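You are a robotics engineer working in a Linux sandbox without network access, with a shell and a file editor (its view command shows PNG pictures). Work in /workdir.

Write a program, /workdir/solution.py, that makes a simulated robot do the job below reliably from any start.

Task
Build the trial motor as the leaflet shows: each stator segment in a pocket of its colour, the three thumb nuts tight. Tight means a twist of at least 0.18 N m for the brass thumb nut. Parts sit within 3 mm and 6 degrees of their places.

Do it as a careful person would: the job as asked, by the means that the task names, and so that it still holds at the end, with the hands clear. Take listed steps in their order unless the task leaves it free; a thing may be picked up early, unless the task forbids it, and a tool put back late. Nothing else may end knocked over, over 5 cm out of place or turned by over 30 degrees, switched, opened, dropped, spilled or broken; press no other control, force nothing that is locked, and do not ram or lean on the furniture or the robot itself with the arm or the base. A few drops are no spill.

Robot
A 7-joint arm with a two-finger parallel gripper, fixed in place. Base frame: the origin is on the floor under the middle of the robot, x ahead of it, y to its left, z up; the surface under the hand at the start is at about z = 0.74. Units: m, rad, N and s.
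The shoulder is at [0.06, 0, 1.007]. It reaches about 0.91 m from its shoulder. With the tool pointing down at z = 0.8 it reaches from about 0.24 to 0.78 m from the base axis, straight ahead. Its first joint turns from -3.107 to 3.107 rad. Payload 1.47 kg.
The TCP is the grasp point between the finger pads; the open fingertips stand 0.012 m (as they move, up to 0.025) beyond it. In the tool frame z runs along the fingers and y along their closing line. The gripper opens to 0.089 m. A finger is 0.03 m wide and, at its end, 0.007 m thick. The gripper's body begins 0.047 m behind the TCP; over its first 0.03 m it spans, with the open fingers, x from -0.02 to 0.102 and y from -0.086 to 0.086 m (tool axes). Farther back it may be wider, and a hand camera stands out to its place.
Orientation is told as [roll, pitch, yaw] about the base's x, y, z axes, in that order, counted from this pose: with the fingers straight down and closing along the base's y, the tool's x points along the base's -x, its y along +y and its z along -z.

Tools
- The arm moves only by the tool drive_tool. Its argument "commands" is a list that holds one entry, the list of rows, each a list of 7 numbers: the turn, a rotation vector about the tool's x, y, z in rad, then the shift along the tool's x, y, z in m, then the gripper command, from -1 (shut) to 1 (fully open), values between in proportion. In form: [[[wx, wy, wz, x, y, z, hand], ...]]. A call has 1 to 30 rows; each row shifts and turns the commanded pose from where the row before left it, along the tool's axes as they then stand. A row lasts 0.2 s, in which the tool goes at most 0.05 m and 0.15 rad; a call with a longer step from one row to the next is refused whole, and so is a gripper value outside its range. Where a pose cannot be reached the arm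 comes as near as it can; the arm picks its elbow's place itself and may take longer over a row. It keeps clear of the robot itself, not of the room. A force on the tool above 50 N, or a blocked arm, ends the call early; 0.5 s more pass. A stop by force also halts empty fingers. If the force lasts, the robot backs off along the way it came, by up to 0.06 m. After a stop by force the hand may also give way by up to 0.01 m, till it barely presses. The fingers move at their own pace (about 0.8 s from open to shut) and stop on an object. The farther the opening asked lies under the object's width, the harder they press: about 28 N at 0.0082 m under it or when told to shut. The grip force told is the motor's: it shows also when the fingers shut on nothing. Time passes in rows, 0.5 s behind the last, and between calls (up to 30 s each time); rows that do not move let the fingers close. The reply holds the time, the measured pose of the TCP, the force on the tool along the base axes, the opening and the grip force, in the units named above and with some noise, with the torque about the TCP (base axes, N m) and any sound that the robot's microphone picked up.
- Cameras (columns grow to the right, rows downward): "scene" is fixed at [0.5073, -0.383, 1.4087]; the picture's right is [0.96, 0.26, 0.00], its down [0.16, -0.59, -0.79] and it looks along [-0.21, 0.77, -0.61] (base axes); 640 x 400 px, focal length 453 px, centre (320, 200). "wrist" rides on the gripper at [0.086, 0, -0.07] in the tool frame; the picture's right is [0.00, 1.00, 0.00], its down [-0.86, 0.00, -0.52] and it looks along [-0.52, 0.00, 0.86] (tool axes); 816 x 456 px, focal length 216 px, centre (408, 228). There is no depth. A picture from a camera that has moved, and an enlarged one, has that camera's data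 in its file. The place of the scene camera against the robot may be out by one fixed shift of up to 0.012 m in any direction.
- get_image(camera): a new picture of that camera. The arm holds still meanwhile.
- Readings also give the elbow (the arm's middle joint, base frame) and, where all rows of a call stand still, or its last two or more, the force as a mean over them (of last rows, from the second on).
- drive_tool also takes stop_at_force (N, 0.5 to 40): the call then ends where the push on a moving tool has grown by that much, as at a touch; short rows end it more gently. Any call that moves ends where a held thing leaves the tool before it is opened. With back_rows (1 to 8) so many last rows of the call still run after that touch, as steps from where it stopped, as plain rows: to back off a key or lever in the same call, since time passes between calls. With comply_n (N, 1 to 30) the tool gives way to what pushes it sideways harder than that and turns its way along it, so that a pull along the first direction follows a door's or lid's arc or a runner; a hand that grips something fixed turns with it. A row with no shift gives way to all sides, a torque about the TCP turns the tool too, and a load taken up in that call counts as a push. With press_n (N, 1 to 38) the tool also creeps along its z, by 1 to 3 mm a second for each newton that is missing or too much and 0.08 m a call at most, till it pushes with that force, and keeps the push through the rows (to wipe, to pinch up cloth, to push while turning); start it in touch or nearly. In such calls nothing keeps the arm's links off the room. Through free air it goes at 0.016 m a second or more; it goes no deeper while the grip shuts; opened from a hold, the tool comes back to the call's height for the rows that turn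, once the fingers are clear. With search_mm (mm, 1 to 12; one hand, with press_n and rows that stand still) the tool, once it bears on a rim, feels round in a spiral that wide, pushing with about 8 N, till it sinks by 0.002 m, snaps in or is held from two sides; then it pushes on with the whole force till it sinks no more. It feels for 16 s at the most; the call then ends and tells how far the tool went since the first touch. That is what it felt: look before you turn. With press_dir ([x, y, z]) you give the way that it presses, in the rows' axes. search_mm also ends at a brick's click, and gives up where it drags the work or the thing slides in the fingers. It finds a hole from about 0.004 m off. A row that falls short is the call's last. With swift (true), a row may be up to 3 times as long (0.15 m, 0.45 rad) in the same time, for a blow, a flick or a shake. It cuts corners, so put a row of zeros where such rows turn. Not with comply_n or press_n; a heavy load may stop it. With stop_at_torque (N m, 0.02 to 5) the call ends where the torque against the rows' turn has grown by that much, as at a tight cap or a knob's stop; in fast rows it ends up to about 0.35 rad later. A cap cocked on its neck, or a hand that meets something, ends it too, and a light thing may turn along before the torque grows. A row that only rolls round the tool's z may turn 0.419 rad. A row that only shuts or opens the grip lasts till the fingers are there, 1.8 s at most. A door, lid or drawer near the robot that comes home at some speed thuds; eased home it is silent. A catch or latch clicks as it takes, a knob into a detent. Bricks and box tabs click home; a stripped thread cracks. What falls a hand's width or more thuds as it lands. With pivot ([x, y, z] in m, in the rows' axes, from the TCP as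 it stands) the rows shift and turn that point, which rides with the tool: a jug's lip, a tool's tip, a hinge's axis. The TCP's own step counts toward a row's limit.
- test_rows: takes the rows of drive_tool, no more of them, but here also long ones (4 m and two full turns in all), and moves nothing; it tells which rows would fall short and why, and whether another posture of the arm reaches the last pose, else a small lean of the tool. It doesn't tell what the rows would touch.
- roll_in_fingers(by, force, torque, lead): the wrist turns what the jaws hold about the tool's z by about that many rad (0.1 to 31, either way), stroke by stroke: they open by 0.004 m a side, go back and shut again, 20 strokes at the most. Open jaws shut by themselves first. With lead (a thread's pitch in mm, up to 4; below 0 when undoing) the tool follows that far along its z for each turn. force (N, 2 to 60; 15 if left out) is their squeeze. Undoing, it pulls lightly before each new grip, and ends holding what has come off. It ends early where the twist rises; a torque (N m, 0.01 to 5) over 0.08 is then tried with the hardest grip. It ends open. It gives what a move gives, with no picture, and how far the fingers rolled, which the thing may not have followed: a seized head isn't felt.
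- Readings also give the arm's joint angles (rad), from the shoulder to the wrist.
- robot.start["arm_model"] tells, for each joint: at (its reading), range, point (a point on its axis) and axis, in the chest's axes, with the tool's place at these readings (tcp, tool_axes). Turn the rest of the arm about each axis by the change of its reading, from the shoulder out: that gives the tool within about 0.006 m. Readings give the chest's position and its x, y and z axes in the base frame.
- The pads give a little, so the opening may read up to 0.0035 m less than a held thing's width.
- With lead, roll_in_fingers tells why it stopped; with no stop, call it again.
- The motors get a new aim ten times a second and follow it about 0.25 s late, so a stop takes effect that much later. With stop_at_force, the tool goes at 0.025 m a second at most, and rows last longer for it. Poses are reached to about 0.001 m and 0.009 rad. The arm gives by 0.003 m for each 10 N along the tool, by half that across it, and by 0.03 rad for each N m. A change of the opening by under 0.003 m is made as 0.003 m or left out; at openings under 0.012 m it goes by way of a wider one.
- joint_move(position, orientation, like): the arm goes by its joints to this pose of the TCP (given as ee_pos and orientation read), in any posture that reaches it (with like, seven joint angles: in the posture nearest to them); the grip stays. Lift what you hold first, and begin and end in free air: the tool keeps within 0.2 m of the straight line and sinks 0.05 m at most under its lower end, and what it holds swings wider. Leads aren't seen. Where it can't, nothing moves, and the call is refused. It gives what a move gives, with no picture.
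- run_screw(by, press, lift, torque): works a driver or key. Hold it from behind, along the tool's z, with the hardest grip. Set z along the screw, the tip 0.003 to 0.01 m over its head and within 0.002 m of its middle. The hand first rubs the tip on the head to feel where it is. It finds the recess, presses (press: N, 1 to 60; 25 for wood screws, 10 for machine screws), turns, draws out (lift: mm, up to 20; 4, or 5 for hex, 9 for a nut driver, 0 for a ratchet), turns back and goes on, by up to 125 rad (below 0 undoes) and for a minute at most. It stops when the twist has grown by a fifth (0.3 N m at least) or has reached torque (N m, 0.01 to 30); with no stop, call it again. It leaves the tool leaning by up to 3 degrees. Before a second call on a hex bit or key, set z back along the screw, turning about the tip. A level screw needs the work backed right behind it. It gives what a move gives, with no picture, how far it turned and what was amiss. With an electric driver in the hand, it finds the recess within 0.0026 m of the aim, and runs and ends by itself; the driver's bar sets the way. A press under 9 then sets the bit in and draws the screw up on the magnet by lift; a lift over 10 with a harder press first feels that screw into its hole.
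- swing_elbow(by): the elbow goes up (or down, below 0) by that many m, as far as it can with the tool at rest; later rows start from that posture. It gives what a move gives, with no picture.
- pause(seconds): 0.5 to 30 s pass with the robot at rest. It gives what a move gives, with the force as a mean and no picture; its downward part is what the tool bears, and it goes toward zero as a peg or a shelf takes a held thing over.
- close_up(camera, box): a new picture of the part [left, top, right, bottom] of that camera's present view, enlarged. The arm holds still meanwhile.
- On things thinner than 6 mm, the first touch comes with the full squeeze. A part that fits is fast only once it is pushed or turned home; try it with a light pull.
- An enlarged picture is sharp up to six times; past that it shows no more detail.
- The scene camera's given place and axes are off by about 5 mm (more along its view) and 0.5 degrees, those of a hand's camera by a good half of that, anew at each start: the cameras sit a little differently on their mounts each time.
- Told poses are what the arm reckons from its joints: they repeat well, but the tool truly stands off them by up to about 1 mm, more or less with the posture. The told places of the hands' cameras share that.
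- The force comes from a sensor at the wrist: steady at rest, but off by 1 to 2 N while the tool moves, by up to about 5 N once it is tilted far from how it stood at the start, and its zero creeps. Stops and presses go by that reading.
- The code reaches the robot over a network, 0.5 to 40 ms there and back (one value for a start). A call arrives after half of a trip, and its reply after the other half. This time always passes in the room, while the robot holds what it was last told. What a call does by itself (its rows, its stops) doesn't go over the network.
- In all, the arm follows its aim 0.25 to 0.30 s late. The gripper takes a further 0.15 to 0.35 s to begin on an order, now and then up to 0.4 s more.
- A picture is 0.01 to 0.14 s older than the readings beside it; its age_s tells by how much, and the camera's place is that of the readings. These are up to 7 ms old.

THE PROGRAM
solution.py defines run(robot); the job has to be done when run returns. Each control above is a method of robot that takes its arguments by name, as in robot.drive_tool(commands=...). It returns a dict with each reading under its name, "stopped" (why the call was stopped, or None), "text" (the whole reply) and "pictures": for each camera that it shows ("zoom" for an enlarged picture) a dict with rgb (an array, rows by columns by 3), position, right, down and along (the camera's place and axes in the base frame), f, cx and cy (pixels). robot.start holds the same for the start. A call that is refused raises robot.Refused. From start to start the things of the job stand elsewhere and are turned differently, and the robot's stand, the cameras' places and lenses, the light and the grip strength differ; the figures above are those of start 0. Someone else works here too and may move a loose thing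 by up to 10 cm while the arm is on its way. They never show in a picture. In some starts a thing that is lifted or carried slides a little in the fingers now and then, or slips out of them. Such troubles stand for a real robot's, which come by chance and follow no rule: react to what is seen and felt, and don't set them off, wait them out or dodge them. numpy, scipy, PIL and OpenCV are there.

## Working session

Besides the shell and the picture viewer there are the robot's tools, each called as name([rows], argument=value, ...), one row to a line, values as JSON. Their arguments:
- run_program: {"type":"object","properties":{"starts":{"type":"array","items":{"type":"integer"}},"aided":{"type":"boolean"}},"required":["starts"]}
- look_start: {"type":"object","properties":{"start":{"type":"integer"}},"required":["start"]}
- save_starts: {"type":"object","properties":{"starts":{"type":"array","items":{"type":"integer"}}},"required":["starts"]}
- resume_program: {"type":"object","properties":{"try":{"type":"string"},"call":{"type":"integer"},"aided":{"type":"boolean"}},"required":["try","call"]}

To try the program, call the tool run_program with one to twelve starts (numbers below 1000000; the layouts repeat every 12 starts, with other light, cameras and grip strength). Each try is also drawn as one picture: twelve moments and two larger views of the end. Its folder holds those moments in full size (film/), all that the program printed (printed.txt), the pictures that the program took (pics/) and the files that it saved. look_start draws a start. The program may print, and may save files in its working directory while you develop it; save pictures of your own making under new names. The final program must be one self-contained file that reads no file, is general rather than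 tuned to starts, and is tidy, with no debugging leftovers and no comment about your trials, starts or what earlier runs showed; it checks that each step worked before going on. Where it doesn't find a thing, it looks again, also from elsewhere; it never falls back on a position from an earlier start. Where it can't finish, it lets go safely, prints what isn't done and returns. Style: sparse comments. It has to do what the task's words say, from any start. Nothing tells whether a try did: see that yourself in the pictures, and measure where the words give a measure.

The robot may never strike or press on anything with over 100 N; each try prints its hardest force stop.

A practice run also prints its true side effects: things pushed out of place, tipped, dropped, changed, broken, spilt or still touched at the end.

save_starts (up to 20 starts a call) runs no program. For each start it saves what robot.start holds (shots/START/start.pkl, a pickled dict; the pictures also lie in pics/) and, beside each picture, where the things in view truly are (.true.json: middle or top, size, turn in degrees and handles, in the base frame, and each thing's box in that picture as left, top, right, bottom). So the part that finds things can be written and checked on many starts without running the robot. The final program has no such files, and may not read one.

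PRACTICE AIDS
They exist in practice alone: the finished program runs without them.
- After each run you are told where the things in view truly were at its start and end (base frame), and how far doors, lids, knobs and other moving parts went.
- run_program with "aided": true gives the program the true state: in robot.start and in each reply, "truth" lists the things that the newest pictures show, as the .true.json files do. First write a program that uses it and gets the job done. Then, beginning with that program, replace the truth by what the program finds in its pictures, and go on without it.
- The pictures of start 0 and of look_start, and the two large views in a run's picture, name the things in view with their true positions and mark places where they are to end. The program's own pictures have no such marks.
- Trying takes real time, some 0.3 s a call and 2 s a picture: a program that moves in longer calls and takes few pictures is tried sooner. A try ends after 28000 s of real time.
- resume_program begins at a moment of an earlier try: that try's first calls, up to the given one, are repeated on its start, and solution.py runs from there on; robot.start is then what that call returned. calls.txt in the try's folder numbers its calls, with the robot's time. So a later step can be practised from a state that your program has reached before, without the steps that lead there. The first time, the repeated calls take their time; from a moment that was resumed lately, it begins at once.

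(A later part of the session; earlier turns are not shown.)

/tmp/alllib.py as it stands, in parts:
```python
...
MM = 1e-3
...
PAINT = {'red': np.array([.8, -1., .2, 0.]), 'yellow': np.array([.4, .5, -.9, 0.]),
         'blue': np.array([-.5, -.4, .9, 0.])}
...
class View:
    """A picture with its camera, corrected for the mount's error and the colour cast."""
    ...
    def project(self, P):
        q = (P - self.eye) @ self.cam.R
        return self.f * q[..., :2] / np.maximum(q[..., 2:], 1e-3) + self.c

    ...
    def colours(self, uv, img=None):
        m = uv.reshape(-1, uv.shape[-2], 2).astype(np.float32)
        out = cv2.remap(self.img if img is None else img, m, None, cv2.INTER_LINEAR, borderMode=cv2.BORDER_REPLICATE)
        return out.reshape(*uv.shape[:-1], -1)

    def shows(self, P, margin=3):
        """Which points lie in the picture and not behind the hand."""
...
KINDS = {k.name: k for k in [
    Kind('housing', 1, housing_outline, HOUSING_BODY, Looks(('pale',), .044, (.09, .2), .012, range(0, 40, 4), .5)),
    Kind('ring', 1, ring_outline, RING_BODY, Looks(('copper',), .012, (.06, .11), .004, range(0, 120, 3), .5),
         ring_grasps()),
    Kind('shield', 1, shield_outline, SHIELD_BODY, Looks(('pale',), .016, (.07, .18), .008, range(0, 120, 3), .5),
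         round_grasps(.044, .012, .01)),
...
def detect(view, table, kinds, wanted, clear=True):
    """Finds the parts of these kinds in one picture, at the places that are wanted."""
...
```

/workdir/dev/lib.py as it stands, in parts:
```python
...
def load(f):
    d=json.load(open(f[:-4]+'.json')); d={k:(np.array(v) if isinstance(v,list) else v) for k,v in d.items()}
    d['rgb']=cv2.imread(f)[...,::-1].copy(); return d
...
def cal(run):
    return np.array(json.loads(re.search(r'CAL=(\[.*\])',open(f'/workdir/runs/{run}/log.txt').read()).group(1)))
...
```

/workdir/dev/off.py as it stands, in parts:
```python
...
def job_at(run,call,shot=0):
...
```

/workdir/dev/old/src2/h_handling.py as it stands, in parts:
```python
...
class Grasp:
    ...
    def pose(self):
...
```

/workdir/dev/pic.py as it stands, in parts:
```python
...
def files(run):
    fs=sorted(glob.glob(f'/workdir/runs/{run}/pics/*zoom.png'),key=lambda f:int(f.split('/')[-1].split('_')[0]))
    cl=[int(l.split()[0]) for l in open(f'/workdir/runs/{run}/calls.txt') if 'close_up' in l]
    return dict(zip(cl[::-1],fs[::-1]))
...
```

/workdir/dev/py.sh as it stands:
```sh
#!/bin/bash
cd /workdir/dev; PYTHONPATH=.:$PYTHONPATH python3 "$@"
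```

```bash
cd /workdir; cat src/h_handling.py; cat dev/tr.sh; dev/tr.sh 072_start1078 436 460
```

```text
# ---------------------------------------------------------------- taking and putting down

FIRM_HOLD = (.002, .0006, .0003, .003, .004, .02)
LOOSE_HOLD = (.003, .002, .003, .02, .08, .04)


def cramped(gap):
    return 1500 * max(0., .006 - gap) + 30 * (gap < .0005)


class Handling(Bench):
    """Plans grasps, takes parts up and puts them down."""

    def __init__(self, robot):
        super().__init__(robot)
        self.tried, self.bad_spots, self.searches = [], [], 0

    def strain(self, pose):
        """The cost of turning the wrist to a pose and of holding it there."""
        twist = self.arm.polar(pose)[5]
        return (.2 * abs(twist - self.arm.polar(self.arm.pose)[5]) + 3 * max(0., abs(twist) + pose.tilt - 2.3)
                + 2 * pose.tilt * abs(twist) + 30 * max(0., .05 - self.arm.leeway(pose)))

    def plan_grasp(self, part, seats):
        """Gives the cheapest grasp on a part, with its cost."""
        arm, kind, options = self.arm, part.kind, []
        for grasp in kind.grasps:
            pose = part.pose @ grasp.pose
            if arm.reaches(pose) and arm.reaches(pose + .03 * UP):
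                on_part = (kind.rest or ORIGIN).inv() @ grasp.pose
                suits = grasp.suits and any(arm.reaches(seat @ on_part) for seat in seats)
                detour = 0 if suits else 3 if grasp.rights or not kind.rest else 8
                failures = sum(d < .01 and a < .2 for d, a in (apart(pose, t) for t in self.tried))
                options.append((grasp.cost + detour + 2 * failures + self.strain(pose), replace(grasp, suits=suits), pose))
        points, best = self.obstacles(part), (np.inf, None)
        for cost, grasp, pose in sorted(options, key=lambda o: o[0]):
            for extra, play in ((0, .016), (1, .008)):
                if cost + extra < best[0]:
                    opening = min(OPEN, grasp.width + grasp.doubt / 2 + (-.011 if grasp.inside else play))
                    total = cost + extra + cramped(min(self.gap(pose + h * UP, opening, points) for h in (0, .025)))
                    if total < best[0]:
                        best = (total, replace(grasp, opening=opening))
        return best

    def over(self, part, grasp, room):
        """The pose above a grasp at which the fingers are that far over the part's top."""
        goal = part.pose @ grasp.pose
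        return goal + (part.points[:, 2].max() - lowest(goal, hand_boxes(grasp.width)[:1]) + room) * UP

    def station(self, part, grasp):
        """The pose from which the part is looked at before it is taken; its camera looks from above."""
        pose = self.over(part, grasp, .045)
        if pose.R[2, 0] < -.1:
            pose = Pose(part.pose.p + (part.kind.height + .06) * UP - .03 * heading(pose.yaw), hand(pose.yaw))
        return self.arm.drawn_in(pose)

    def approach(self, name, seats):
        """Goes over a part of this name, and looks till it is seen where the hand is."""
        part, unclear = None, []
        for _ in range(8):
            choice = [part] if part else [p for p in self.loose if p.kind.name == name]
            if not choice:
                self.look_for(name)
                continue
            (_, grasp), chosen = min(((self.plan_grasp(p, seats), p) for p in choice), key=lambda o: o[0][0])
            if grasp is None:
                self.loose, part = [p for p in self.loose if p not in choice], None
                continue
            station, place = self.station(chosen, grasp), chosen.pose.p
            distance, angle = apart(self.arm.pose, station)
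            if part and distance < .012 and angle < .4:
                return part, grasp
            self.arm.asked = grasp.opening
            self.travel(station)
            if self.arm.awry():
                self.unwind()
                self.travel(station)
            seen = self.notice(self.view(place + chosen.kind.looks.face * UP, 1.8), place, .13)
            if chosen in self.loose and any(norm(place - p) < .008 for p in unclear):
                return chosen, grasp
            self.loose = [p for p in self.loose if p is not chosen]
            seen = [p for p in seen if p.kind.name == name]
            part = next((p for p in seen if norm(p.pose.p - place) < .012), None)
            if not seen:
                unclear.append(place)
                self.look_round(name, place)
        raise Trouble(f'the {name} is not found in reach')

    def look_round(self, name, place):
        """Looks for a part, standing or fallen, near a place."""
        self.may_lie.add(name)
        self.arm.asked = OPEN
        for side in (1, -1) if self.arm.polar(self.arm.pose)[5] > 0 else (-1, 1):
            self.notice(self.overlook(place, side), place, .3)
            if self.missing(name, self.loose) < 1:
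                return

    def clear_fixture(self, name, seats=()):
        """Takes up a part that has fallen on the motor, and puts it on the table unless the hold suits a seat."""
        stray = self.find_stray(name)
        grasp = stray and self.plan_grasp(stray, seats)[1]
        if grasp:
            self.lost, self.arm.asked = stray.pose.p, grasp.opening
            self.travel(self.over(stray, grasp, .03))
            self.take(stray, grasp)
            self.lost = None
            if not grasp.suits:
                self.put_down()

    def look_for(self, name):
        """Looks over the whole table, from another side each time."""
        self.searches += 1
        if self.searches > 8:
            raise Hopeless(f'no {name} part is found')
        self.may_lie.add(name)
        self.arm.asked = OPEN
        radius, height, side = ((.6, .27, -1), (.45, .27, 1), (.62, .31, 1), (.4, .31, -1))[self.searches % 4]
        self.take_stock(self.sweep(radius, height, side))
        if self.missing(name, self.loose):
            self.clear_fixture(name)

    def take(self, part, grasp):
        arm, kind = self.arm, part.kind
        goal, over = part.pose @ grasp.pose, self.over(part, grasp, .008)
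        self.tried.append(goal)
        arm.asked = grasp.opening
        if apart(arm.aim, over)[1] > .15:
            self.drive(straight(arm.aim, arm.drawn_in(over + .03 * UP)))
        self.drive(straight(arm.aim, over) + [over])
        self.settle(over)
        if arm.feel(goal + -grasp.doubt * UP, 5):
            if arm.pose.p[2] > goal.p[2] + .002 + grasp.doubt:
                raise Trouble(f'the fingers met something on the way to the {kind.name}')
            arm.move(arm.pose + (tip(grasp.width - 2 * grasp.doubt) - tip(arm.width) + .001) * UP)
        arm.grip(grasp.width + .016 if grasp.inside else 0.)
        least, most = max(.005, grasp.width - .006 - 2 * grasp.doubt), grasp.width + .004 + .001 * grasp.cost
        if not grasp.inside and not least < arm.width < most:
            arm.grip(grasp.opening)
            raise Trouble(f'the {kind.name} is not between the fingers')
        planned, actual = grasp.pose.inv(), arm.pose.inv() @ part.pose
        between_tips = grasp.pose([0, 0, tip(grasp.width)])
        R = rot(rotvec(actual.R @ planned.R.T) * EY) @ planned.R
        self.load = Load(kind, Pose(actual(between_tips) * (1 - EY) - R @ between_tips, R), grasp)
        if kind.rest and (grasp.suits or grasp.rights):
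            self.load = Load(KINDS[kind.name], self.load.held @ kind.rest, grasp)
        self.loose = [p for p in self.loose if p is not part]
        self.tried.pop()
        stuck = arm.move(arm.drawn_in(over), .005, stop_at_force=5 if grasp.doubt and part.rank < .015 else 20)
        self.check_hold(stuck)
        if stuck:
            self.let_go(grasp.opening, .05)
            raise Trouble(f'the {kind.name} does not come up')

    def fetch(self, name, seats):
        """Takes a part in a grasp that suits its seat, first putting it where that is possible."""
        for _ in range(6):
            part, grasp = self.approach(name, seats)
            self.take(part, grasp)
            if grasp.suits:
                return
            self.put_down()
        raise Trouble(f'no good hold on the {name} is found')

    def attitudes(self, azimuth):
        """The hand's orientations in which the held part can be put down, with their costs."""
        load = self.load
        if load.grasp.rights:
            return [(hand(azimuth + t, lean), 2 * (max(load.grasp.rights) - lean))
                    for lean in load.grasp.rights for t in (0, -.4, .4, -.8, .8)]
        if load.kind.rest:
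            yaws = azimuth + ALL_ROUND[::2]
        else:
            twists = (0., -.4, .4) if load.held.tilt > .2 else (-TAU / 4, TAU / 4)
            yaws = azimuth - np.array(twists) - load.held.inv().yaw
        return [(rot(a * UP) @ load.held.R.T, 0.) for a in yaws]

    def free_place(self):
        """A pose for the held part on a bare spot of the table, from where it is easy to take."""
        arm, load, points = self.arm, self.load, self.obstacles()
        hull = ConvexHull(np.array(self.known_top + list(self.plate(PLATE_BODY)))[:, :2]).equations
        spots = np.array([arm.around(az, r, self.table) for az in np.arange(-.6, 1.8, .05)
                          for r in np.arange(.36, .69, .025)])
        outside = (spots[:, :2] @ hull[:, :2].T + hull[:, 2]).max(1)
        room = cKDTree(points[:, :2]).query(spots[:, :2])[0] - min(load.kind.radius, .055)
        costs = 3 * norm(spots - arm.pose.p) + 60 * np.maximum(0, .045 - room) + 40 * np.maximum(0, outside + .03)
        costs += sum(10 * (norm(spots - spot) < .07) for spot in self.bad_spots)
        onward = [g for g in load.kind.grasps if load.kind.rest and (g.suits or g.rights)]
        best = (np.inf, None)
        for i in np.argsort(costs)[:80]:
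            for R, cost in self.attitudes(arm.azimuth(spots[i])) if costs[i] < best[0] else ():
                body = load.kind.body @ (R @ load.held.R).T
                place = Pose(spots[i] - body.min(0) - np.ptp(body, axis=0) * FLAT / 2, R @ load.held.R)
                pose = place @ load.held.inv()
                cost += costs[i] + self.strain(pose)
                if cost < best[0] and arm.reaches(pose):
                    cost += cramped(self.gap(pose, load.grasp.width + .02, points) - .004)
                    cost += cramped(cKDTree(place(load.kind.body)).query(points, distance_upper_bound=.03)[0].min() - .01)
                    if onward and cost < best[0]:
                        cost += min([8] + [self.strain(p) + cramped(self.gap(p, g.width + .016, points) - .004)
                                           for g in onward for p in [place @ g.pose]
                                           if arm.reaches(p) and arm.spare(p) > .025])
                    best = min(best, (cost, place), key=lambda o: o[0])
        if best[1] is None:
            raise Trouble('there is no room to put the part down')
        return best[1]

    def put_down(self):
        arm, load = self.arm, self.load
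        place = self.free_place()
        goal, spot = place @ load.held.inv(), place.p * FLAT + self.table * UP
        self.bad_spots.append(spot)
        self.travel(goal + .05 * UP)
        self.settle(goal + .05 * UP)
        margin = load.slide + load.grasp.doubt
        touched = arm.feel(goal + -margin * UP, 4)
        self.check_hold(touched)
        if not touched or arm.pose.p[2] > goal.p[2] + margin:
            load.slide = min(load.slide + .012, .05)
            raise Trouble('the table is not felt where it should be')
        if load.grasp.suits or load.grasp.rights:
            self.bad_spots.pop()
        self.loose.append(Part(load.kind, upright(spot, place.yaw)))
        self.let_go(load.grasp.width + (-.011 if load.grasp.inside else .02), load.kind.height + .01)

    def let_go(self, opening, height):
        self.load = None
        self.arm.grip(opening)
        self.rise(height)

    def measure_load(self, margin):
        """Sees how the part lies in the fingers now, if it can; a slide has to match the picture better by that margin."""
        arm, load = self.arm, self.load
        kind, top = load.kind, upright(load.kind.height * UP)

        def outline(eye):
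            return moved((shaded_nut_outline if kind.name == 'nut' else kind.outline)(top(eye)), top.inv())
        view = self.view((arm.pose @ load.held)([0, 0, kind.looks.face]), 1.7 if kind.radius > .05 else 2.5)
        view.least_shown = .3
        slack = LOOSE_HOLD if load.grasp.inside else FIRM_HOLD
        score, pose = refine([view], outline, arm.pose @ load.held @ top, slack, (2.5, 2, 1.2, .7, .7), arm.pose.R)
        pads = upright((tip(arm.width) - .004) * UP)
        to_beat, slides = max(score + margin, .55), np.arange(-.003, .019 if kind.name == 'rotor' else .01, .003)
        for pitch in sorted(np.linspace(-.48, .48, 37), key=abs) if kind.name == 'rotor' else [0.]:
            poses = [arm.pose @ pads @ Pose(z * UP, rot(pitch * EY)) @ pads.inv() @ load.held @ top for z in slides]
            rough = view.search(outline, poses, .009, .0015)[1]
            slid = refine([view], outline, rough, LOOSE_HOLD, (2, 1.2, .7, .7), arm.pose.R)
            if slid[0] > to_beat:
                score, pose = slid
                to_beat = score + .02
            if score > .8:
                break
        if score > .45:
            load.held = arm.pose.inv() @ pose @ top.inv()
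        return score > .45


#!/bin/bash
# tr.sh run from to
awk -F'[# ]' -v a=$2 -v b=$3 '$2>=a && $2<=b' /workdir/runs/$1/trace.txt | sed -E 's/ q [-0-9. ]+/ /; s/ +/ /g; s/\[ /[/g; s/^(#[0-9]+) [0-9.]+ drive/\1/' | cut -c1-${4:-135}
#436 10 [631.4 396.8 826.7] [0.1 0.5 -67. ] F [0.2 -0.4 0.1] T [6. 3. 0.] w59.8 g0 
#438 3 [631.6 396.7 789.6] [0. 0.4 -67. ] F [0.2 -0.2 -0.2] T [0. 3. 1.] w59.8 g0 
#439 2 [632.1 395.9 789.9] [0.2 0. -67. ] F [0.2 -0.5 0.1] T [6. 2. 1.] w59.8 g0 
#440 6 [632. 395.6 775.5] [0.2 0. -67. ] F [0.3 -0.1 0.2] T [0. 5. 0.] w59.8 g0 
#441 1 [632. 395.6 775.7] [0.2 0. -67. ] F [0.2 -0.1 0.1] T [0. 1. 0.] w43.6 g27 
#442 3 [631.6 395.3 789.5] [0.2 0. -67. ] F [0.2 -0.3 -1.2] T [3. 1. 0.] w43.6 g28 
#443 19 [448.7 449.4 929.6] [-0.1 -0.1 -70.1] F [0.3 -0.3 -1. ] T [2. 3. 0.] w43.6 g28 
#445 2 [449.2 448.6 922.1] [0.3 -0.2 -70.4] F [0.1 -0.3 -1. ] T [3. 2. 1.] w43.6 g27 
#446 2 [449.1 450. 922. ] [0. -0.4 -70.5] F [0.1 -0.3 -1.2] T [3. 1. 1.] w43.6 g28 
#447 2 [447.9 449. 922.5] [-0.1 -0.4 -70.5] F [0.1 -0.3 -1.2] T [3. 1. 0.] w43.6 g28 
#448 2 [449.5 449.1 921.7] [0.2 0.2 -70.5] F [0.1 -0.3 -0.9] T [3. 1. 0.] w43.6 g27 
#449 21 [449.6 448.9 869.7] [0.2 0.2 -70.4] F [0. -0.8 0. ] T [2. 4. 4.] w43.6 g28 
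#450 1 [449.6 448.9 869.7] [0.2 0.2 -70.4] F [0.3 -0.2 0.1] T [2. 3. 0.] w56.2 g0 
#451 5 [449.9 448.8 939.7] [0.3 0.3 -70.4] F [0.1 -0.3 0.1] T [4. 1. 0.] w56.2 g0 
#453 9 [428.3 358.9 953.7] [0.1 11.2 -62.1] F [0.3 -0.2 0.3] T [0. 2. 1.] w88.9 g0 
#454 2 [429.4 359.3 954.6] [0. 11.6 -62.2] F [0. -0.1 0.3] T [-1. 0. 0.] w88.9 g0 
#456 10 [535.4 415. 953.5] [0. 11.7 -62.2] F [-0.1 0. 0.2] T [-3. -2. -1.] w88.9 g0 
#458 18 [139.1 501.9 826.8] [0. 0.4 -20. ] F [0. -0.4 0.1] T [5. -1. 1.] w47.9 g0 
#460 3 [140.3 501.3 789.1] [-0.3 0.1 -25.1] F [0.3 -0.4 0.1] T [5. 4. 0.] w47.9 g0 
```

```bash
cd /workdir; cat dev/t7.py; cat dev/pic.py; cat dev/off.py; cat dev/lib.py; ls runs/072_start1078 runs/072_start1078/film; dev/tr.sh 072_start1078 460 500
```

```text
from off import *
from pic import files
run='072_start1078'; s=job_at(run,457); m=files(run)
seat=s.built[10].pose; k=KINDS['rotor']
for c in [c for c in sorted(m) if 343<c<470]:
    d=json.load(open(m[c][:-4]+'.json')); d['rgb']=cv2.imread(m[c])[...,::-1].copy()
    d={**d,**{kk:d.get(kk) for kk in d}}
    try: v=View(d,s.mount,s.gain)
    except Exception as e: print(list(d)); break
    if norm((v.eye-seat.p)[:2])>.15: continue
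    r=sorted(((refine([v],k.outline,seat+h*UP,(.0004,.0004,.003,.004,.004,.02))) for h in np.arange(0,.02,.004)),key=lambda f:-f[0])[0]
    print(c,'%.2f %.1f'%(r[0],(r[1].p[2]-seat.p[2])*1e3),np.round((v.eye-seat.p)*1e3))
import cv2,numpy as np,glob,sys,json
def files(run):
    fs=sorted(glob.glob(f'/workdir/runs/{run}/pics/*zoom.png'),key=lambda f:int(f.split('/')[-1].split('_')[0]))
    cl=[int(l.split()[0]) for l in open(f'/workdir/runs/{run}/calls.txt') if 'close_up' in l]
    return dict(zip(cl[::-1],fs[::-1]))
if __name__=='__main__':
    m=files(sys.argv[1]); ims=[]
    for c in map(int,sys.argv[2:]):
        im=cv2.resize(cv2.imread(m[c]),(612,342)); cv2.putText(im,str(c),(5,20),0,.7,(0,255,255),2); ims.append(im)
    if len(ims)%2: ims.append(ims[0]*0)
    cv2.imwrite('/workdir/v/a.png',np.vstack([np.hstack(ims[i:i+2]) for i in range(0,len(ims),2)]))
from lib import *
def U(v): return None if v is None else Pose(np.array(v[:3]),rot(v[3:]))
class R0:
    Refused=KeyError
def job_at(run,call,shot=0):
    r=R0(); r.start=pickle.load(open(f'/workdir/shots/{shot}/start.pkl','rb')); s=Job(r)
    d=[json.loads(l.split(' ',1)[1]) for l in open(f'/workdir/runs/{run}/states.txt') if l.startswith(f'{call} ')][-1]
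    L=lambda ps:[Part(KINDS[n] if i<0 else FALLEN[n][i],U(v)) for n,i,v in ps]
    s.mount,s.gain,s.table=np.array(d['mount']),np.array(d['gain']),d['table']; s.housing,s.plate,s.studs,s.leaflet=map(U,d['poses'])
    s.pockets=[U(x) for x in d['pockets']]; s.colours=d['colours']; s.loose,s.stands,s.built=L(d['loose']),L(d['stands']),L(d['built'])
    s.known_top=[np.array(x) for x in d['top']]; s.may_lie=set(d['lie'])
    return s
import glob, json, pickle, sys, time
SRC=''.join(open(f).read() for f in sorted(glob.glob('/workdir/src/[a-z]_*.py')))
open('/tmp/alllib.py','w').write(SRC)
exec(compile(SRC,'/tmp/alllib.py','exec'))
np.set_printoptions(suppress=True,precision=2,linewidth=170)
def load(f):
    d=json.load(open(f[:-4]+'.json')); d={k:(np.array(v) if isinstance(v,list) else v) for k,v in d.items()}
    d['rgb']=cv2.imread(f)[...,::-1].copy(); return d
def overlay(view,items,scale=1,label=True):
    im=cv2.resize(np.clip(view.img[...,2::-1],0,255).astype(np.uint8),None,fx=scale,fy=scale,interpolation=cv2.INTER_CUBIC)
    for it in items:
        outline,pose,text=(it.kind.outline,it.pose,'%s %.2f'%(it.kind.name,it.score)) if isinstance(it,Part) else it
        rows,P,uv,n=view.place(outline,pose)
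        for u,s in zip((uv+.5)*scale-.5,view.shows(P)):
            if abs(u).max()<9999: cv2.circle(im,(int(round(u[0])),int(round(u[1]))),0 if scale<2 else 1,(255,255,0) if s else (255,0,255),-1)
        u=view.project(pose.p)*scale
        if label and abs(u).max()<9999: cv2.putText(im,text,(int(u[0])-20,int(u[1])+25),0,.42,(255,255,255),1)
    return im
from mont import mont
def truth(s): return json.load(open(f'/workdir/shots/{s%12}/pics/000_scene.true.json'))['things']
CAL0=np.load('/workdir/dev/cal_0.npy')
def views_of(run,cal=CAL0): return {int(f.split('/')[-1][:3]):View(load(f),cal[:6],cal[10:13]) for f in sorted(glob.glob(f'/workdir/runs/{run}/pics/*zoom.png'))}
def circle(views,pose,c,r,z,mix=ANY,about=0,half=np.pi,side=None,reaches=(1.5,1,.6,.4),fix=None):
    x=np.array([c[0],c[1],z,r],float)
    for reach in reaches:
        def ol(eye,x=x):
            ab,hf=(about,half) if side is None else (bearing_of(side*(eye-np.r_[x[:2],0]*MM)),1.5)
            rows=arc(x[3],x[2],mix,60,ab,hf); rows[:,:2]+=x[:2]*MM; return rows
        E=[(v,e) for v in views for e in [v.edges(ol,pose,reach*MM)] if e and len(e[0])>3]
        D=[unit((e[0]-np.r_[x[:2],0]*MM)*FLAT) for v,e in E]
        def f(y): return np.concatenate([((e[1]-v.project(pose((d*y[3]+y[:3])*MM)))*e[2]).sum(1) for (v,e),d in zip(E,D)]+[(y-x)*(.05 if fix is None else np.array(fix)*100+.05)])
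        s=least_squares(f,x,loss='cauchy',f_scale=.5); x=s.x
    return 'r_c %.2f ang %.2f z %.2f r %.2f  inl %d/%d'%(norm(x[:2]),np.degrees(bearing_of(x)),x[2],x[3],(abs(s.fun)<.8).sum(),60*len(views))
import re
def cal(run):
    return np.array(json.loads(re.search(r'CAL=(\[.*\])',open(f'/workdir/runs/{run}/log.txt').read()).group(1)))
def sweep_views(run,n=8,first=0):
    c=cal(run); fs=sorted(glob.glob(f'/workdir/runs/{run}/pics/*zoom.png'),key=lambda f:int(f.split('/')[-1].split('_')[0]))[first:first+n]
    return [View(load(f),c[:6],c[10:13]) for f in fs]
def crop(view,p,half=60,scale=3,items=()):
    im=overlay(view,items,scale,False); u=((view.project(np.array(p))+.5)*scale).astype(int); h=half*scale
    im=cv2.copyMakeBorder(im,h,h,h,h,cv2.BORDER_CONSTANT); u=np.clip(u,0,view.size*scale)
    return im[u[1]:u[1]+2*h,u[0]:u[0]+2*h]
def grid(ims,cols,out='/workdir/v/a.png'):
    ims=list(ims)+[np.zeros_like(ims[0])]*(-len(ims)%cols)
    cv2.imwrite(out,np.vstack([np.hstack(ims[i:i+cols]) for i in range(0,len(ims),cols)]))
def pics(run): return sorted(glob.glob(f'/workdir/runs/{run}/pics/*zoom.png'),key=lambda f:int(f.split('/')[-1].split('_')[0]))
def pic_at(run,call,c=None):
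    calls=[l.split() for l in open(f'/workdir/runs/{run}/calls.txt')]
    k=sum(1 for x in calls if x[0].isdigit() and int(x[0])>call and x[-1]=='close_up')
    c=cal(run) if c is None else c; return View(load(pics(run)[-k-1]),c[:6],c[10:13])
runs/072_start1078:
calls.txt
film
film.png
log.txt
pics
printed.txt
solution.py
states.txt
trace.txt

runs/072_start1078/film:
00_0s.png
01_50s.png
02_122s.png
03_182s.png
04_299s.png
05_420s.png
06_645s.png
07_881s.png
08_1086s.png
09_1270s.png
10_1565s.png
11_1811s.png
#460 3 [140.3 501.3 789.1] [-0.3 0.1 -25.1] F [0.3 -0.4 0.1] T [5. 4. 0.] w47.9 g0 
#461 6 [139.8 501.6 775.1] [-0.3 0.1 -25. ] F [0.2 -0.4 0. ] T [5. 2. -1.] w47.9 g0 
#462 1 [139.8 501.7 775.2] [-0.3 0.1 -25. ] F [0.1 -0.3 -0.1] T [3. 2. 0.] w31.3 g28 
#463 3 [139.8 501.2 789.6] [-0.3 0.1 -25.1] F [0.2 -0.3 -0.8] T [3. 3. 0.] w31.3 g28 
#464 25 [448.9 448.9 929.6] [0.3 0.2 -60. ] F [0.1 -0.5 -0.4] T [6. -1. 0.] w31.3 g28 
#466 2 [448.6 448.6 921.4] [-0.2 0.1 -60. ] F [0.3 -0.5 -0.5] T [6. 3. 0.] w31.3 g28 
#467 2 [449.2 449.4 920.8] [-0.2 0.1 -60. ] F [0.2 -0.5 -0.5] T [6. 2. 0.] w31.3 g28 
#468 2 [449. 449.8 922.6] [0.4 -0.3 -60.1] F [0.2 -0.4 -0.6] T [4. 3. 0.] w31.3 g28 
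#469 2 [449.7 449.4 921.2] [-0.2 0.1 -60.1] F [0.3 -0.2 -0.5] T [1. 3. 1.] w31.3 g28 
#470 17 [449.9 449.9 919.9] [-0.2 0.1 -60. ] F [-0.1 -0.3 0. ] T [2. 3. 0.] w31.3 g28 stopped in row 5: the force on the tool changed b
#471 2 [449. 448.6 928.7] [-0.2 0.1 -60.1] F [0. -0.5 -0.6] T [6. -1. 0.] w31.3 g28 
#473 2 [448.1 450.2 922.3] [-0.1 -0.4 -60. ] F [0.2 -0.3 -0.5] T [3. 3. 1.] w31.3 g28 
#474 2 [448.8 450.3 921.4] [0.3 0.2 -60.1] F [0.2 -0.3 -0.4] T [2. 2. 0.] w31.3 g28 
#475 17 [449.2 450.9 919.9] [0.6 0.3 -60. ] F [0.2 -0.3 0.1] T [2. 4. 0.] w31.3 g28 stopped in row 5: the force on the tool changed by 
#476 2 [448.7 448.4 929.1] [-0.3 0.1 -60. ] F [0.1 -0.4 -0.9] T [4. 1. 1.] w31.3 g27 
#478 2 [447.3 450.1 921.8] [-0.3 0.2 -60. ] F [0.3 -0.4 -0.7] T [4. 5. 1.] w31.3 g28 
#479 17 [447.7 450.2 919.7] [-0.3 0.2 -60. ] F [0. -0.3 0.2] T [1. 5. 0.] w31.3 g28 stopped in row 5: the force on the tool changed by 
#480 2 [447.5 449.9 928.7] [0.2 0.2 -60. ] F [-0.1 -0.3 -0.5] T [4. -3. 1.] w31.3 g28 
#482 2 [449.3 448.1 921.3] [0.2 0.2 -60.1] F [0.1 -0.2 -0.4] T [2. 1. 2.] w31.3 g28 
#483 17 [449.4 448.2 920. ] [0.2 0.2 -60. ] F [0.2 -0.2 -0.2] T [2. 2. 1.] w31.3 g28 stopped in row 5: the force on the tool changed by
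#484 2 [449.8 447.7 928.6] [-0.2 0.2 -60. ] F [0.3 -0.5 -0.9] T [7. 3. 0.] w31.3 g28 
#486 2 [448.6 450.7 921.3] [0.2 0.3 -60. ] F [-0.1 -0.4 -0.3] T [5. -2. 0.] w31.3 g28 
#487 2 [449.5 449.9 922. ] [0.1 0.8 -60. ] F [-0.1 -0.1 -0.8] T [0. -2. 0.] w31.3 g28 
#488 2 [449.6 451.4 920.8] [-0.3 0.2 -60. ] F [0.2 -0.3 -0.6] T [3. 2. -1.] w31.3 g29 
#489 2 [449.1 449.6 920.5] [0.1 0.2 -60. ] F [-0.1 -0.3 -0.6] T [2. -2. 0.] w31.3 g28 
#490 17 [449.9 450. 919.6] [0.2 0.2 -60. ] F [0. -0.2 0.1] T [2. -1. 1.] w31.0 g27 stopped in row 5: the force on the tool changed by a
#491 2 [448.5 450.6 929.3] [0.2 0.3 -60. ] F [0. -0.2 -0.5] T [2. 0. 1.] w31.0 g28 
#493 2 [449.8 449.2 920.8] [0.1 0.7 -60. ] F [0. -0.4 -0.6] T [4. -1. 1.] w31.0 g28 
#494 17 [450.6 449.3 919.6] [0.1 0.7 -60. ] F [0.1 -0.4 -0.2] T [3. 0. 1.] w31.0 g28 stopped in row 5: the force on the tool changed by
#495 2 [449.2 449.6 929.1] [0.1 0.8 -60. ] F [0.1 -0.3 -0.6] T [4. 1. 1.] w31.0 g28 
#497 2 [448. 450.5 920.9] [0.1 0.2 -60. ] F [-0.2 -0.5 -0.5] T [8. -3. 1.] w31.0 g28 
#498 17 [448.4 450.7 919.5] [0.2 0.3 -60. ] F [0.1 -0.5 -0.1] T [5. -1. 1.] w31.0 g28 stopped in row 5: the force on the tool changed b
#499 2 [447.5 449.9 928.7] [0.2 0.3 -60. ] F [-0.1 -0.4 -0.5] T [6. -3. 0.] w31.0 g28 
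```

```bash
cd /workdir; python3 dev/pic.py 072_start1078 435 444 452 455; grep -n "" runs/072_start1078/log.txt | tail -80 | cut -c1-150 | head -50
```

```text
401:#1109 t1585 foot 144.6 F[-0.8  0.1  0.5]
402:#1111 t1586 measure_load  0.95>0.95 d[-0.2 -0.   0.1] r[0. 0. 0.] w31.7 
403:#1113 t1589 foot 144.4 F[-0.9  0.3  0.3]
404:#1115 t1590 measure_load  0.95>0.95 d[-0.1  0.1  0.1] r[0.  0.1 0. ] w31.7 
405:#1120 t1595 foot 143.8 F[-0.9  0.1 -0.6]
406:#1122 t1596 measure_load  0.95>0.95 d[-0.   0.3  0.1] r[ 0.   0.1 -0. ] w31.7 
407:#1125 t1600 foot 143.8 F[-1.2  0.2  0.1]
408:#1127 t1601 measure_load  0.91>0.95 d[-0.  -0.3  0.1] r[ 0.  0. -0.] w31.7 
409:#1129 t1603 foot 143.7 F[-1.2  0.   0. ]
410:#1131 t1604 measure_load  0.98>0.98 d[ 0.1 -0.1  0.1] r[ 0.   0.1 -0. ] w31.7 
411:#1134 t1608 foot 143.5 F[-0.8  0.2  0.1]
412:#1136 t1609 measure_load  0.95>0.97 d[-0.9 -0.   0.1] r[ 0.   0.1 -0. ] w31.7 
413:#1139 t1612 foot 143.3 F[-1.3  0.1 -0.3]
414:#1141 t1613 measure_load  0.95>0.95 d[-0.  -0.1 -0.2] r[ 0.  -0.1 -0. ] w31.7 
415:#1143 t1616 foot 143.1 F[-1.1 -0.6  1.6]
416:#1148 t1628 put_down bea100(604,372) q[ 0.3 -0.3 -1.4]
417:#1149 ---- bearing
418:#1151 t1632 notice bea93(604,374) | 4
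419:#1151 t1632 approach bea93(604,374) lean 0.00 tw -1.5 cost 0.0 open 48 suits 1 rights () 
420:#1156 t1639 take w31.7 F[-1.1  0.3 -0.9] q[ 0.3 -0.3 -1.4]
421:#1158 t1643 measure_load  0.94>0.95 d[-0.7  0.3  0.2] r[-0.   0.1  0. ] w31.7 
422:#1160 t1646 foot 144.3 F[-1.1  0.   0. ]
423:#1162 t1647 measure_load  0.95>0.95 d[-0.1  0.2  0.2] r[ 0.   0.1 -0. ] w31.7 
424:#1164 t1649 foot 144.1 F[-1.1  0.2  0. ]
425:#1166 t1650 measure_load  0.94>0.94 d[ 0.  -0.1 -0. ] r[ 0. -0. -0.] w31.7 
426:#1168 t1653 foot 144.1 F[-1.3  0.1  0.1]
427:#1170 t1654 measure_load  0.95>0.95 d[0.2 0.  0.1] r[ 0. -0. -0.] w31.7 
428:#1173 t1657 foot 144.1 F[-1.2 -0.1 -0.4]
429:#1175 t1658 measure_load  0.94>0.94 d[-0.4 -0.   0.2] r[ 0.   0.1 -0. ] w31.7 
430:#1177 t1660 foot 143.8 F[-1.3  0.  -0.4]
431:#1179 t1662 measure_load  0.95>0.95 d[-0.1 -0.2 -0.2] r[ 0.  -0.1 -0. ] w31.7 
432:#1182 t1665 foot 144.0 F[-1.1  0.3 -0.3]
433:#1184 t1666 measure_load  0.95>0.95 d[ 0.3  0.3 -0. ] r[ 0. -0. -0.] w31.7 
434:#1188 t1670 foot 143.8 F[-0.9  0.4  0.4]
435:#1190 t1671 measure_load  0.95>0.95 d[-0.1 -0.1 -0.2] r[ 0.  -0.1 -0. ] w31.7 
436:#1193 t1675 foot 144.1 F[-1.   0.3 -0.1]
437:#1199 t1688 put_down bea100(604,372) q[ 0.4 -0.3 -1.4]
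438:#1200 ---- bearing
439:#1202 t1692 notice bea92(604,373) | 4
440:#1202 t1692 approach bea92(604,373) lean 0.00 tw -1.5 cost 0.0 open 48 suits 1 rights () 
441:#1208 t1700 take w31.7 F[-1.1  0.3 -0.7] q[ 0.4 -0.3 -1.4]
442:#1210 t1704 measure_load  0.94>0.94 d[-0.7  0.2 -0. ] r[0. 0. 0.] w31.7 
443:#1214 t1709 foot 144.2 F[-1.1  0.   0.1]
444:#1216 t1710 measure_load  0.94>0.94 d[ 0.5 -0.1 -0. ] r[ 0.  -0.1  0. ] w31.7 
445:#1218 t1712 foot 144.6 F[-1.1  0.1 -0.2]
446:#1220 t1713 measure_load  0.94>0.94 d[-0.5  0.3 -0. ] r[ 0. -0.  0.] w31.7 
447:#1222 t1716 foot 144.1 F[-0.8  0.2  0.2]
448:#1224 t1717 measure_load  0.94>0.94 d[ 0.3 -0.1 -0. ] r[ 0.  -0.1  0. ] w31.7 
449:#1227 t1720 foot 144.6 F[-0.9  0.  -0.2]
450:#1229 t1721 measure_load  0.94>0.94 d[-0.4 -0.1  0. ] r[0. 0. 0.] w31.7 
```

View /workdir/v/a.png

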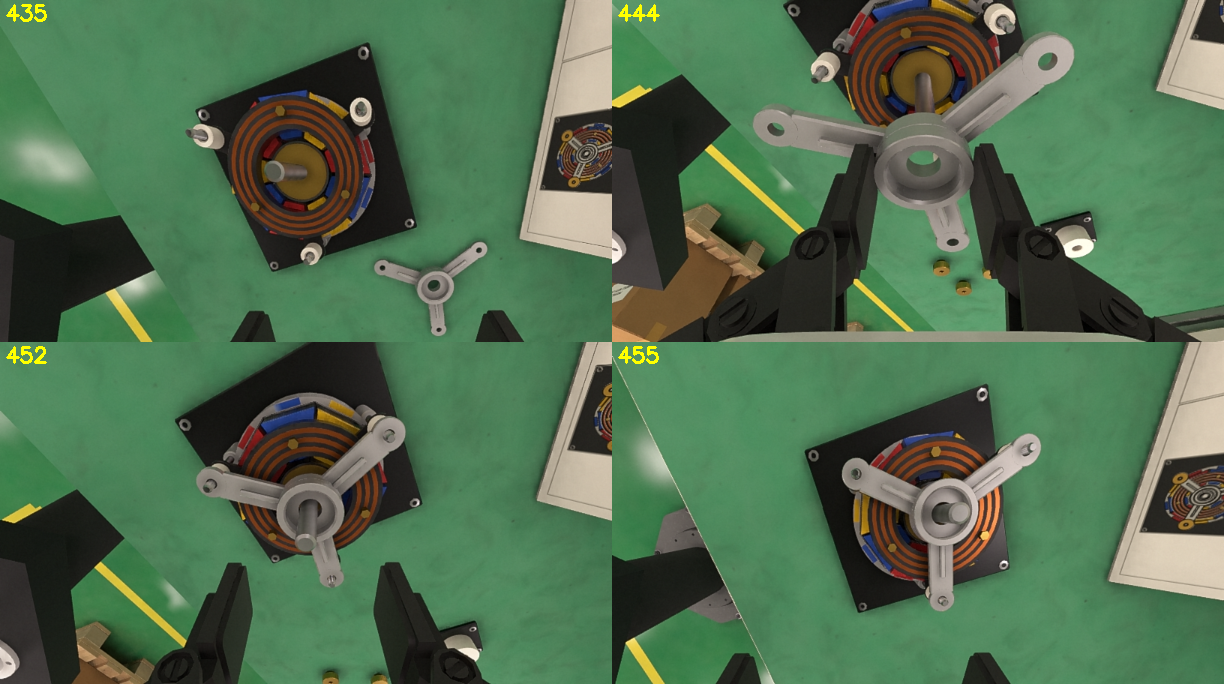

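```bash
cd /workdir; dev/py.sh t7.py; grep -E "^#(3[0-9][0-9]|4[0-5][0-9]) " runs/072_start1078/log.txt | cut -c1-140 | tail -60; cat runs/072_start1078/printed.txt | tail -30 | cut -c1-200
```

```text
346 0.88 -0.8 [ 55.  65. 278.]
348 0.85 -2.2 [-54. -30. 280.]
351 0.80 -0.2 [ 52.  27. 280.]
353 0.00 0.0 [  58. -111.  136.]
359 0.14 7.0 [ 14.  85. 202.]
366 0.96 -0.1 [ 15.  84. 220.]
368 0.90 -3.0 [-53. -29. 279.]
370 0.93 -0.4 [ 53.  28. 279.]
382 0.00 0.0 [ -5.  17. 209.]
387 0.64 -1.5 [ -6.  18. 232.]
390 0.84 -2.2 [-54. -28. 280.]
392 0.89 -0.5 [ 53.  27. 280.]
404 0.55 0.2 [-16. 133. 207.]
409 0.70 0.2 [-17. 134. 230.]
413 0.80 -2.0 [-54. -30. 280.]
415 0.89 -0.6 [ 52.  27. 279.]
423 0.43 0.4 [-111.   68.  207.]
430 0.59 1.8 [-110.   67.  231.]
432 0.90 -2.7 [-54. -29. 280.]
435 0.89 -1.0 [ 52.  27. 280.]
444 0.73 -1.2 [-30.  80. 239.]
452 0.32 6.0 [-29.  79. 250.]
455 0.37 16.2 [-53. -29. 281.]
457 0.40 0.9 [ 53.  26. 279.]
465 0.15 8.4 [-44.  73. 240.]
#304 t551 take w29.9 F[ 0.1 -0.3 -2.2] q[-0.1  0.1 -0. ]
#308 t563 put_down blu100(231,529) q[ 0.2 -0.1 -1.5]
#311 t570 notice blu94(232,530) | 11
#311 t570 approach blu94(232,530) lean 0.00 tw 1.6 cost 0.0 open 46 suits 1 rights () 
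#319 t581 take w29.9 F[ 0.  -0.4 -1.9] q[-0.3  0.2  1.4]
#321 t585 measure_load  0.90>0.90 d[-0.1 -0.4 -0.1] r[-0.  -0.1  0.4] w29.9 
#323 t590 foot 38.7 F[ 0.  -0.4 -1.6]
#326 t593 inspect blue 0.74 high 1.1 
#330 ---- rotor
#332 t606 notice rot88(831,162) | 10
#332 t606 approach rot88(831,162) lean 0.35 tw 0.1 cost 0.7 open 28 suits 1 rights () 
#337 t616 take w11.9 F[ 0.3 -0.1 -5.2] q[-0.3  0.3  0. ]
#340 t624 measure_load  0.96>0.96 d[-0.4 -0.  -0. ] r[-0.  0. -0.] w11.9 
#342 t631 foot 22.0 F[ 0.8 -0.3 -0.7]
#346 t636 inspect rotor 0.88 high -0.8 
#351 ---- ring
#353 t648 notice rin100(534,258) | 10
#353 t648 approach rin100(534,258) lean 0.00 tw -1.4 cost 0.0 open 28 suits 1 rights () 
#357 t655 take w55.1 F[ 0.  -0.3 -1.1] q[-0.2  0.2 -1.5]
#359 t660 measure_load  0.62>0.93 d[-0.2  0.3 -2.5] r[ 0.   0.1 -1. ] w55.1 
#363 t666 foot 74.3 F[ 0.1 -0.4 -0.4]
#366 t669 inspect ring 0.89 high -0.2 
#370 ---- spacer
#372 t679 notice spa100(359,288) | 8
#372 t679 approach spa100(359,288) lean 0.00 tw -1.3 cost 0.0 open 31 suits 1 rights () 
#380 t689 take w14.0 F[-0.1 -0.3 -0.2] q[-0.2  0.1 -1.3]
#382 t693 measure_load  0.98>0.98 d[-0.2  0.5 -0. ] r[-0.  0. -0.] w14.0 
#384 t698 foot 78.0 F[ 0.2 -0.2  0. ]
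#387 t701 inspect spacer 0.88 high -0.0 
#392 ---- spacer
#394 t712 notice nut90(661,79) spa100(734,-12) | 7
#394 t712 approach spa100(734,-12) lean 0.00 tw -1.3 cost 0.0 open 31 suits 1 rights () 
#401 t721 take w14.4 F[ 0.3 -0.2 -0.5] q[-0.4  0.4 -1.5]
#404 t730 measure_load  0.91>0.91 d[-0.1  0.4 -0.1] r[-0.  0.  0.] w14.4 
#406 t734 foot 77.8 F[ 0.  -0.3 -0.3]
#409 t737 inspect spacer 0.83 high -0.4 
#415 ---- spacer
#417 t748 notice nut89(660,79) nut83(680,141) nut82(601,122) spa100(695,198) | 6
#417 t748 approach spa100(695,198) lean 0.00 tw -1.2 cost 0.0 open 31 suits 1 rights () 
#421 t754 take w14.8 F[0.2 0.1 0.1] q[-0.4  0.4 -1.4]
#423 t761 measure_load  1.00>1.00 d[-0.2  0.3  0. ] r[-0. -0.  0.] w14.8 
#427 t768 foot 78.1 F[ 0.2 -0.2  0.2]
#430 t770 inspect spacer 0.86 high 1.9 
#435 ---- shield
#437 t780 notice shi75(631,395) | 5
#437 t780 approach shi75(631,395) lean 0.00 tw -1.4 cost 0.0 open 60 suits 1 rights () 
#442 t787 take w43.6 F[ 0.2 -0.3 -1.2] q[-0.4  0.4 -1.5]
#444 t791 measure_load  0.85>0.85 d[-0.5  0.4  0.2] r[ 0.1  0.2 -0.2] w43.6 
#449 t800 foot 93.6 F[ 0.  -0.8  0. ]
#452 t803 inspect shield 0.71 high -0.2 
#457 ---- bearing
#459 t814 notice bea97(140,501) | 4
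#459 t814 approach bea97(140,501) lean 0.00 tw -1.3 cost 0.0 open 48 suits 1 rights () 
Trying again, as the bearing does not go into its seat.
Trying again, as the bearing does not go into its seat.
Trying again, as the bearing does not go into its seat.
Trying again, as the bearing does not go into its seat.
Trying again, as the bearing does not go into its seat.
Trying again, as the bearing does not go into its seat.
Trying again, as the bearing does not go into its seat.
Trying again, as the bearing does not go into its seat.
Trying again, as the bearing does not go into its seat.
Trying again, as the bearing does not go into its seat.
Trying again, as the bearing does not go into its seat.
Trying again, as the bearing does not go into its seat.
Trying again, as the bearing does not go into its seat.
Trying again, as the bearing does not go into its seat.
Trying again, as the bearing does not go into its seat.
Trying again, as the bearing does not go into its seat.
Stopped, as a step keeps failing. Not done: bearing, nut, nut, nut, tightening the nuts and checking the shaft.
```

```bash
cd /workdir; cat > dev/t8.py <<'EOF'
from off import *
from pic import files
import os
from multiprocessing import Pool
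CAPS=np.array([[x,y,44] for x in (-8,0,8) for y in (8,10,12)]+[[x,-12.7,44] for x in (-4,0,4)])*MM
def one(run):
    out=[]
    try: m=files(run); c0=cal(run)
    except Exception: return out
    st=[int(l.split()[0]) for l in open(f'/workdir/runs/{run}/states.txt')]
    s=job_at(run,st[0])
    calls=sorted(m)
    for c in calls[:8]+[c for c in calls[13:] if c<330][::3]+([210,215,223] if '1084' in run else []):
        v=View(load(m[c]),s.mount,s.gain)
        for p in detect(v,s.table,[KINDS[k] for k in PAINT],s.may_stand):
            d=v.colours(v.project(p.pose(CAPS)))@PAINT[p.kind.name]
            out.append((run,c,p.kind.name,p.score,np.median(d[:9]),np.median(d[9:]),p.slant,v.shows(p.pose(CAPS)).mean()))
    return out
runs=[os.path.basename(r) for r in sorted(glob.glob('/workdir/runs/072_*'))+sorted(glob.glob('/workdir/runs/068_*'))]
R=[x for r in Pool(os.cpu_count()).map(one,runs) for x in r]
pickle.dump(R,open('/tmp/t8.pkl','wb'))
for k in PAINT:
    a=np.array([x[4] for x in R if x[2]==k]); print(k,len(a),np.percentile(a,[0,1,2,5,25,50,95]))
for x in sorted(R,key=lambda x:x[4])[:30]: print(x[0],x[1],x[2],np.array(x[3:]))
EOF
nproc; time dev/py.sh t8.py; python3 dev/pic.py 072_start1084 210 215
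```

```text
2
red 413 [  0.05   0.53   1.99 101.14 112.38 120.16 137.24]
yellow 420 [ 20.48  56.62  59.25  88.48 140.44 150.78 171.63]
blue 570 [-43.49  82.93  85.91  88.97  96.27 102.47 115.12]
072_start1078 5 blue [  0.56 -43.49 113.13   0.22   0.25]
072_start1084 210 red [ 0.92  0.05 18.43  0.31  1.  ]
072_start1084 210 red [ 0.92  0.05 18.43  0.31  1.  ]
072_start1084 210 red [ 0.92  0.05 18.43  0.31  1.  ]
072_start1084 210 red [ 0.92  0.05 18.43  0.31  1.  ]
072_start1084 215 red [ 0.68  0.48 16.33  0.42  1.  ]
072_start1084 223 red [ 0.7   0.91 15.89  0.42  1.  ]
072_start1084 215 red [ 0.75  0.92 17.81  0.43  1.  ]
072_start1084 223 red [ 0.78  1.4  17.39  0.43  1.  ]
072_start1084 219 red [ 0.69  1.98 19.84  0.42  1.  ]
072_start1084 219 red [ 0.68  2.01 20.05  0.42  1.  ]
068_start1064 168 red [ 0.78  2.78 15.96  0.42  1.  ]
068_start1064 168 red [ 0.82  2.9  15.81  0.42  1.  ]
072_start1075 118 yellow [  0.6   20.48 146.6    0.71   1.  ]
068_start1063 89 yellow [ 0.58 37.81 38.04  0.86  0.  ]
072_start1077 106 yellow [ 0.58 40.22 39.05  0.86  0.58]
068_start1072 215 yellow [ 0.56 42.29 43.3   0.86  0.67]
068_start1071 18 yellow [ 0.6  56.39 58.45  0.51  1.  ]
068_start1064 168 yellow [  0.86  57.6  170.85   0.52   0.25]
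068_start1065 35 yellow [ 0.6  57.69 59.79  0.47  1.  ]
068_start1065 35 yellow [ 0.58 57.75 59.8   0.47  1.  ]
072_start1077 38 yellow [ 0.62 58.54 59.19  0.46  1.  ]
068_start1069 8 yellow [ 0.75 60.41 60.39  0.62  1.  ]
068_start1073 37 yellow [ 0.94 62.1  62.53  0.51  1.  ]
068_start1072 10 yellow [ 0.67 64.95 64.65  0.46  1.  ]
072_start1082 15 yellow [ 0.7  65.63 67.78  0.47  1.  ]
072_start1086 7 yellow [ 0.62 65.8  66.46  0.41  1.  ]
068_start1066 234 blue [  0.67  65.96 102.55   0.61   0.25]
068_start1066 234 blue [  0.65  66.01 102.36   0.61   0.25]
068_start1073 47 yellow [ 0.61 66.97 68.07  0.42  1.  ]
real	1m53.571s
user	3m29.686s
sys	0m0.787s
```

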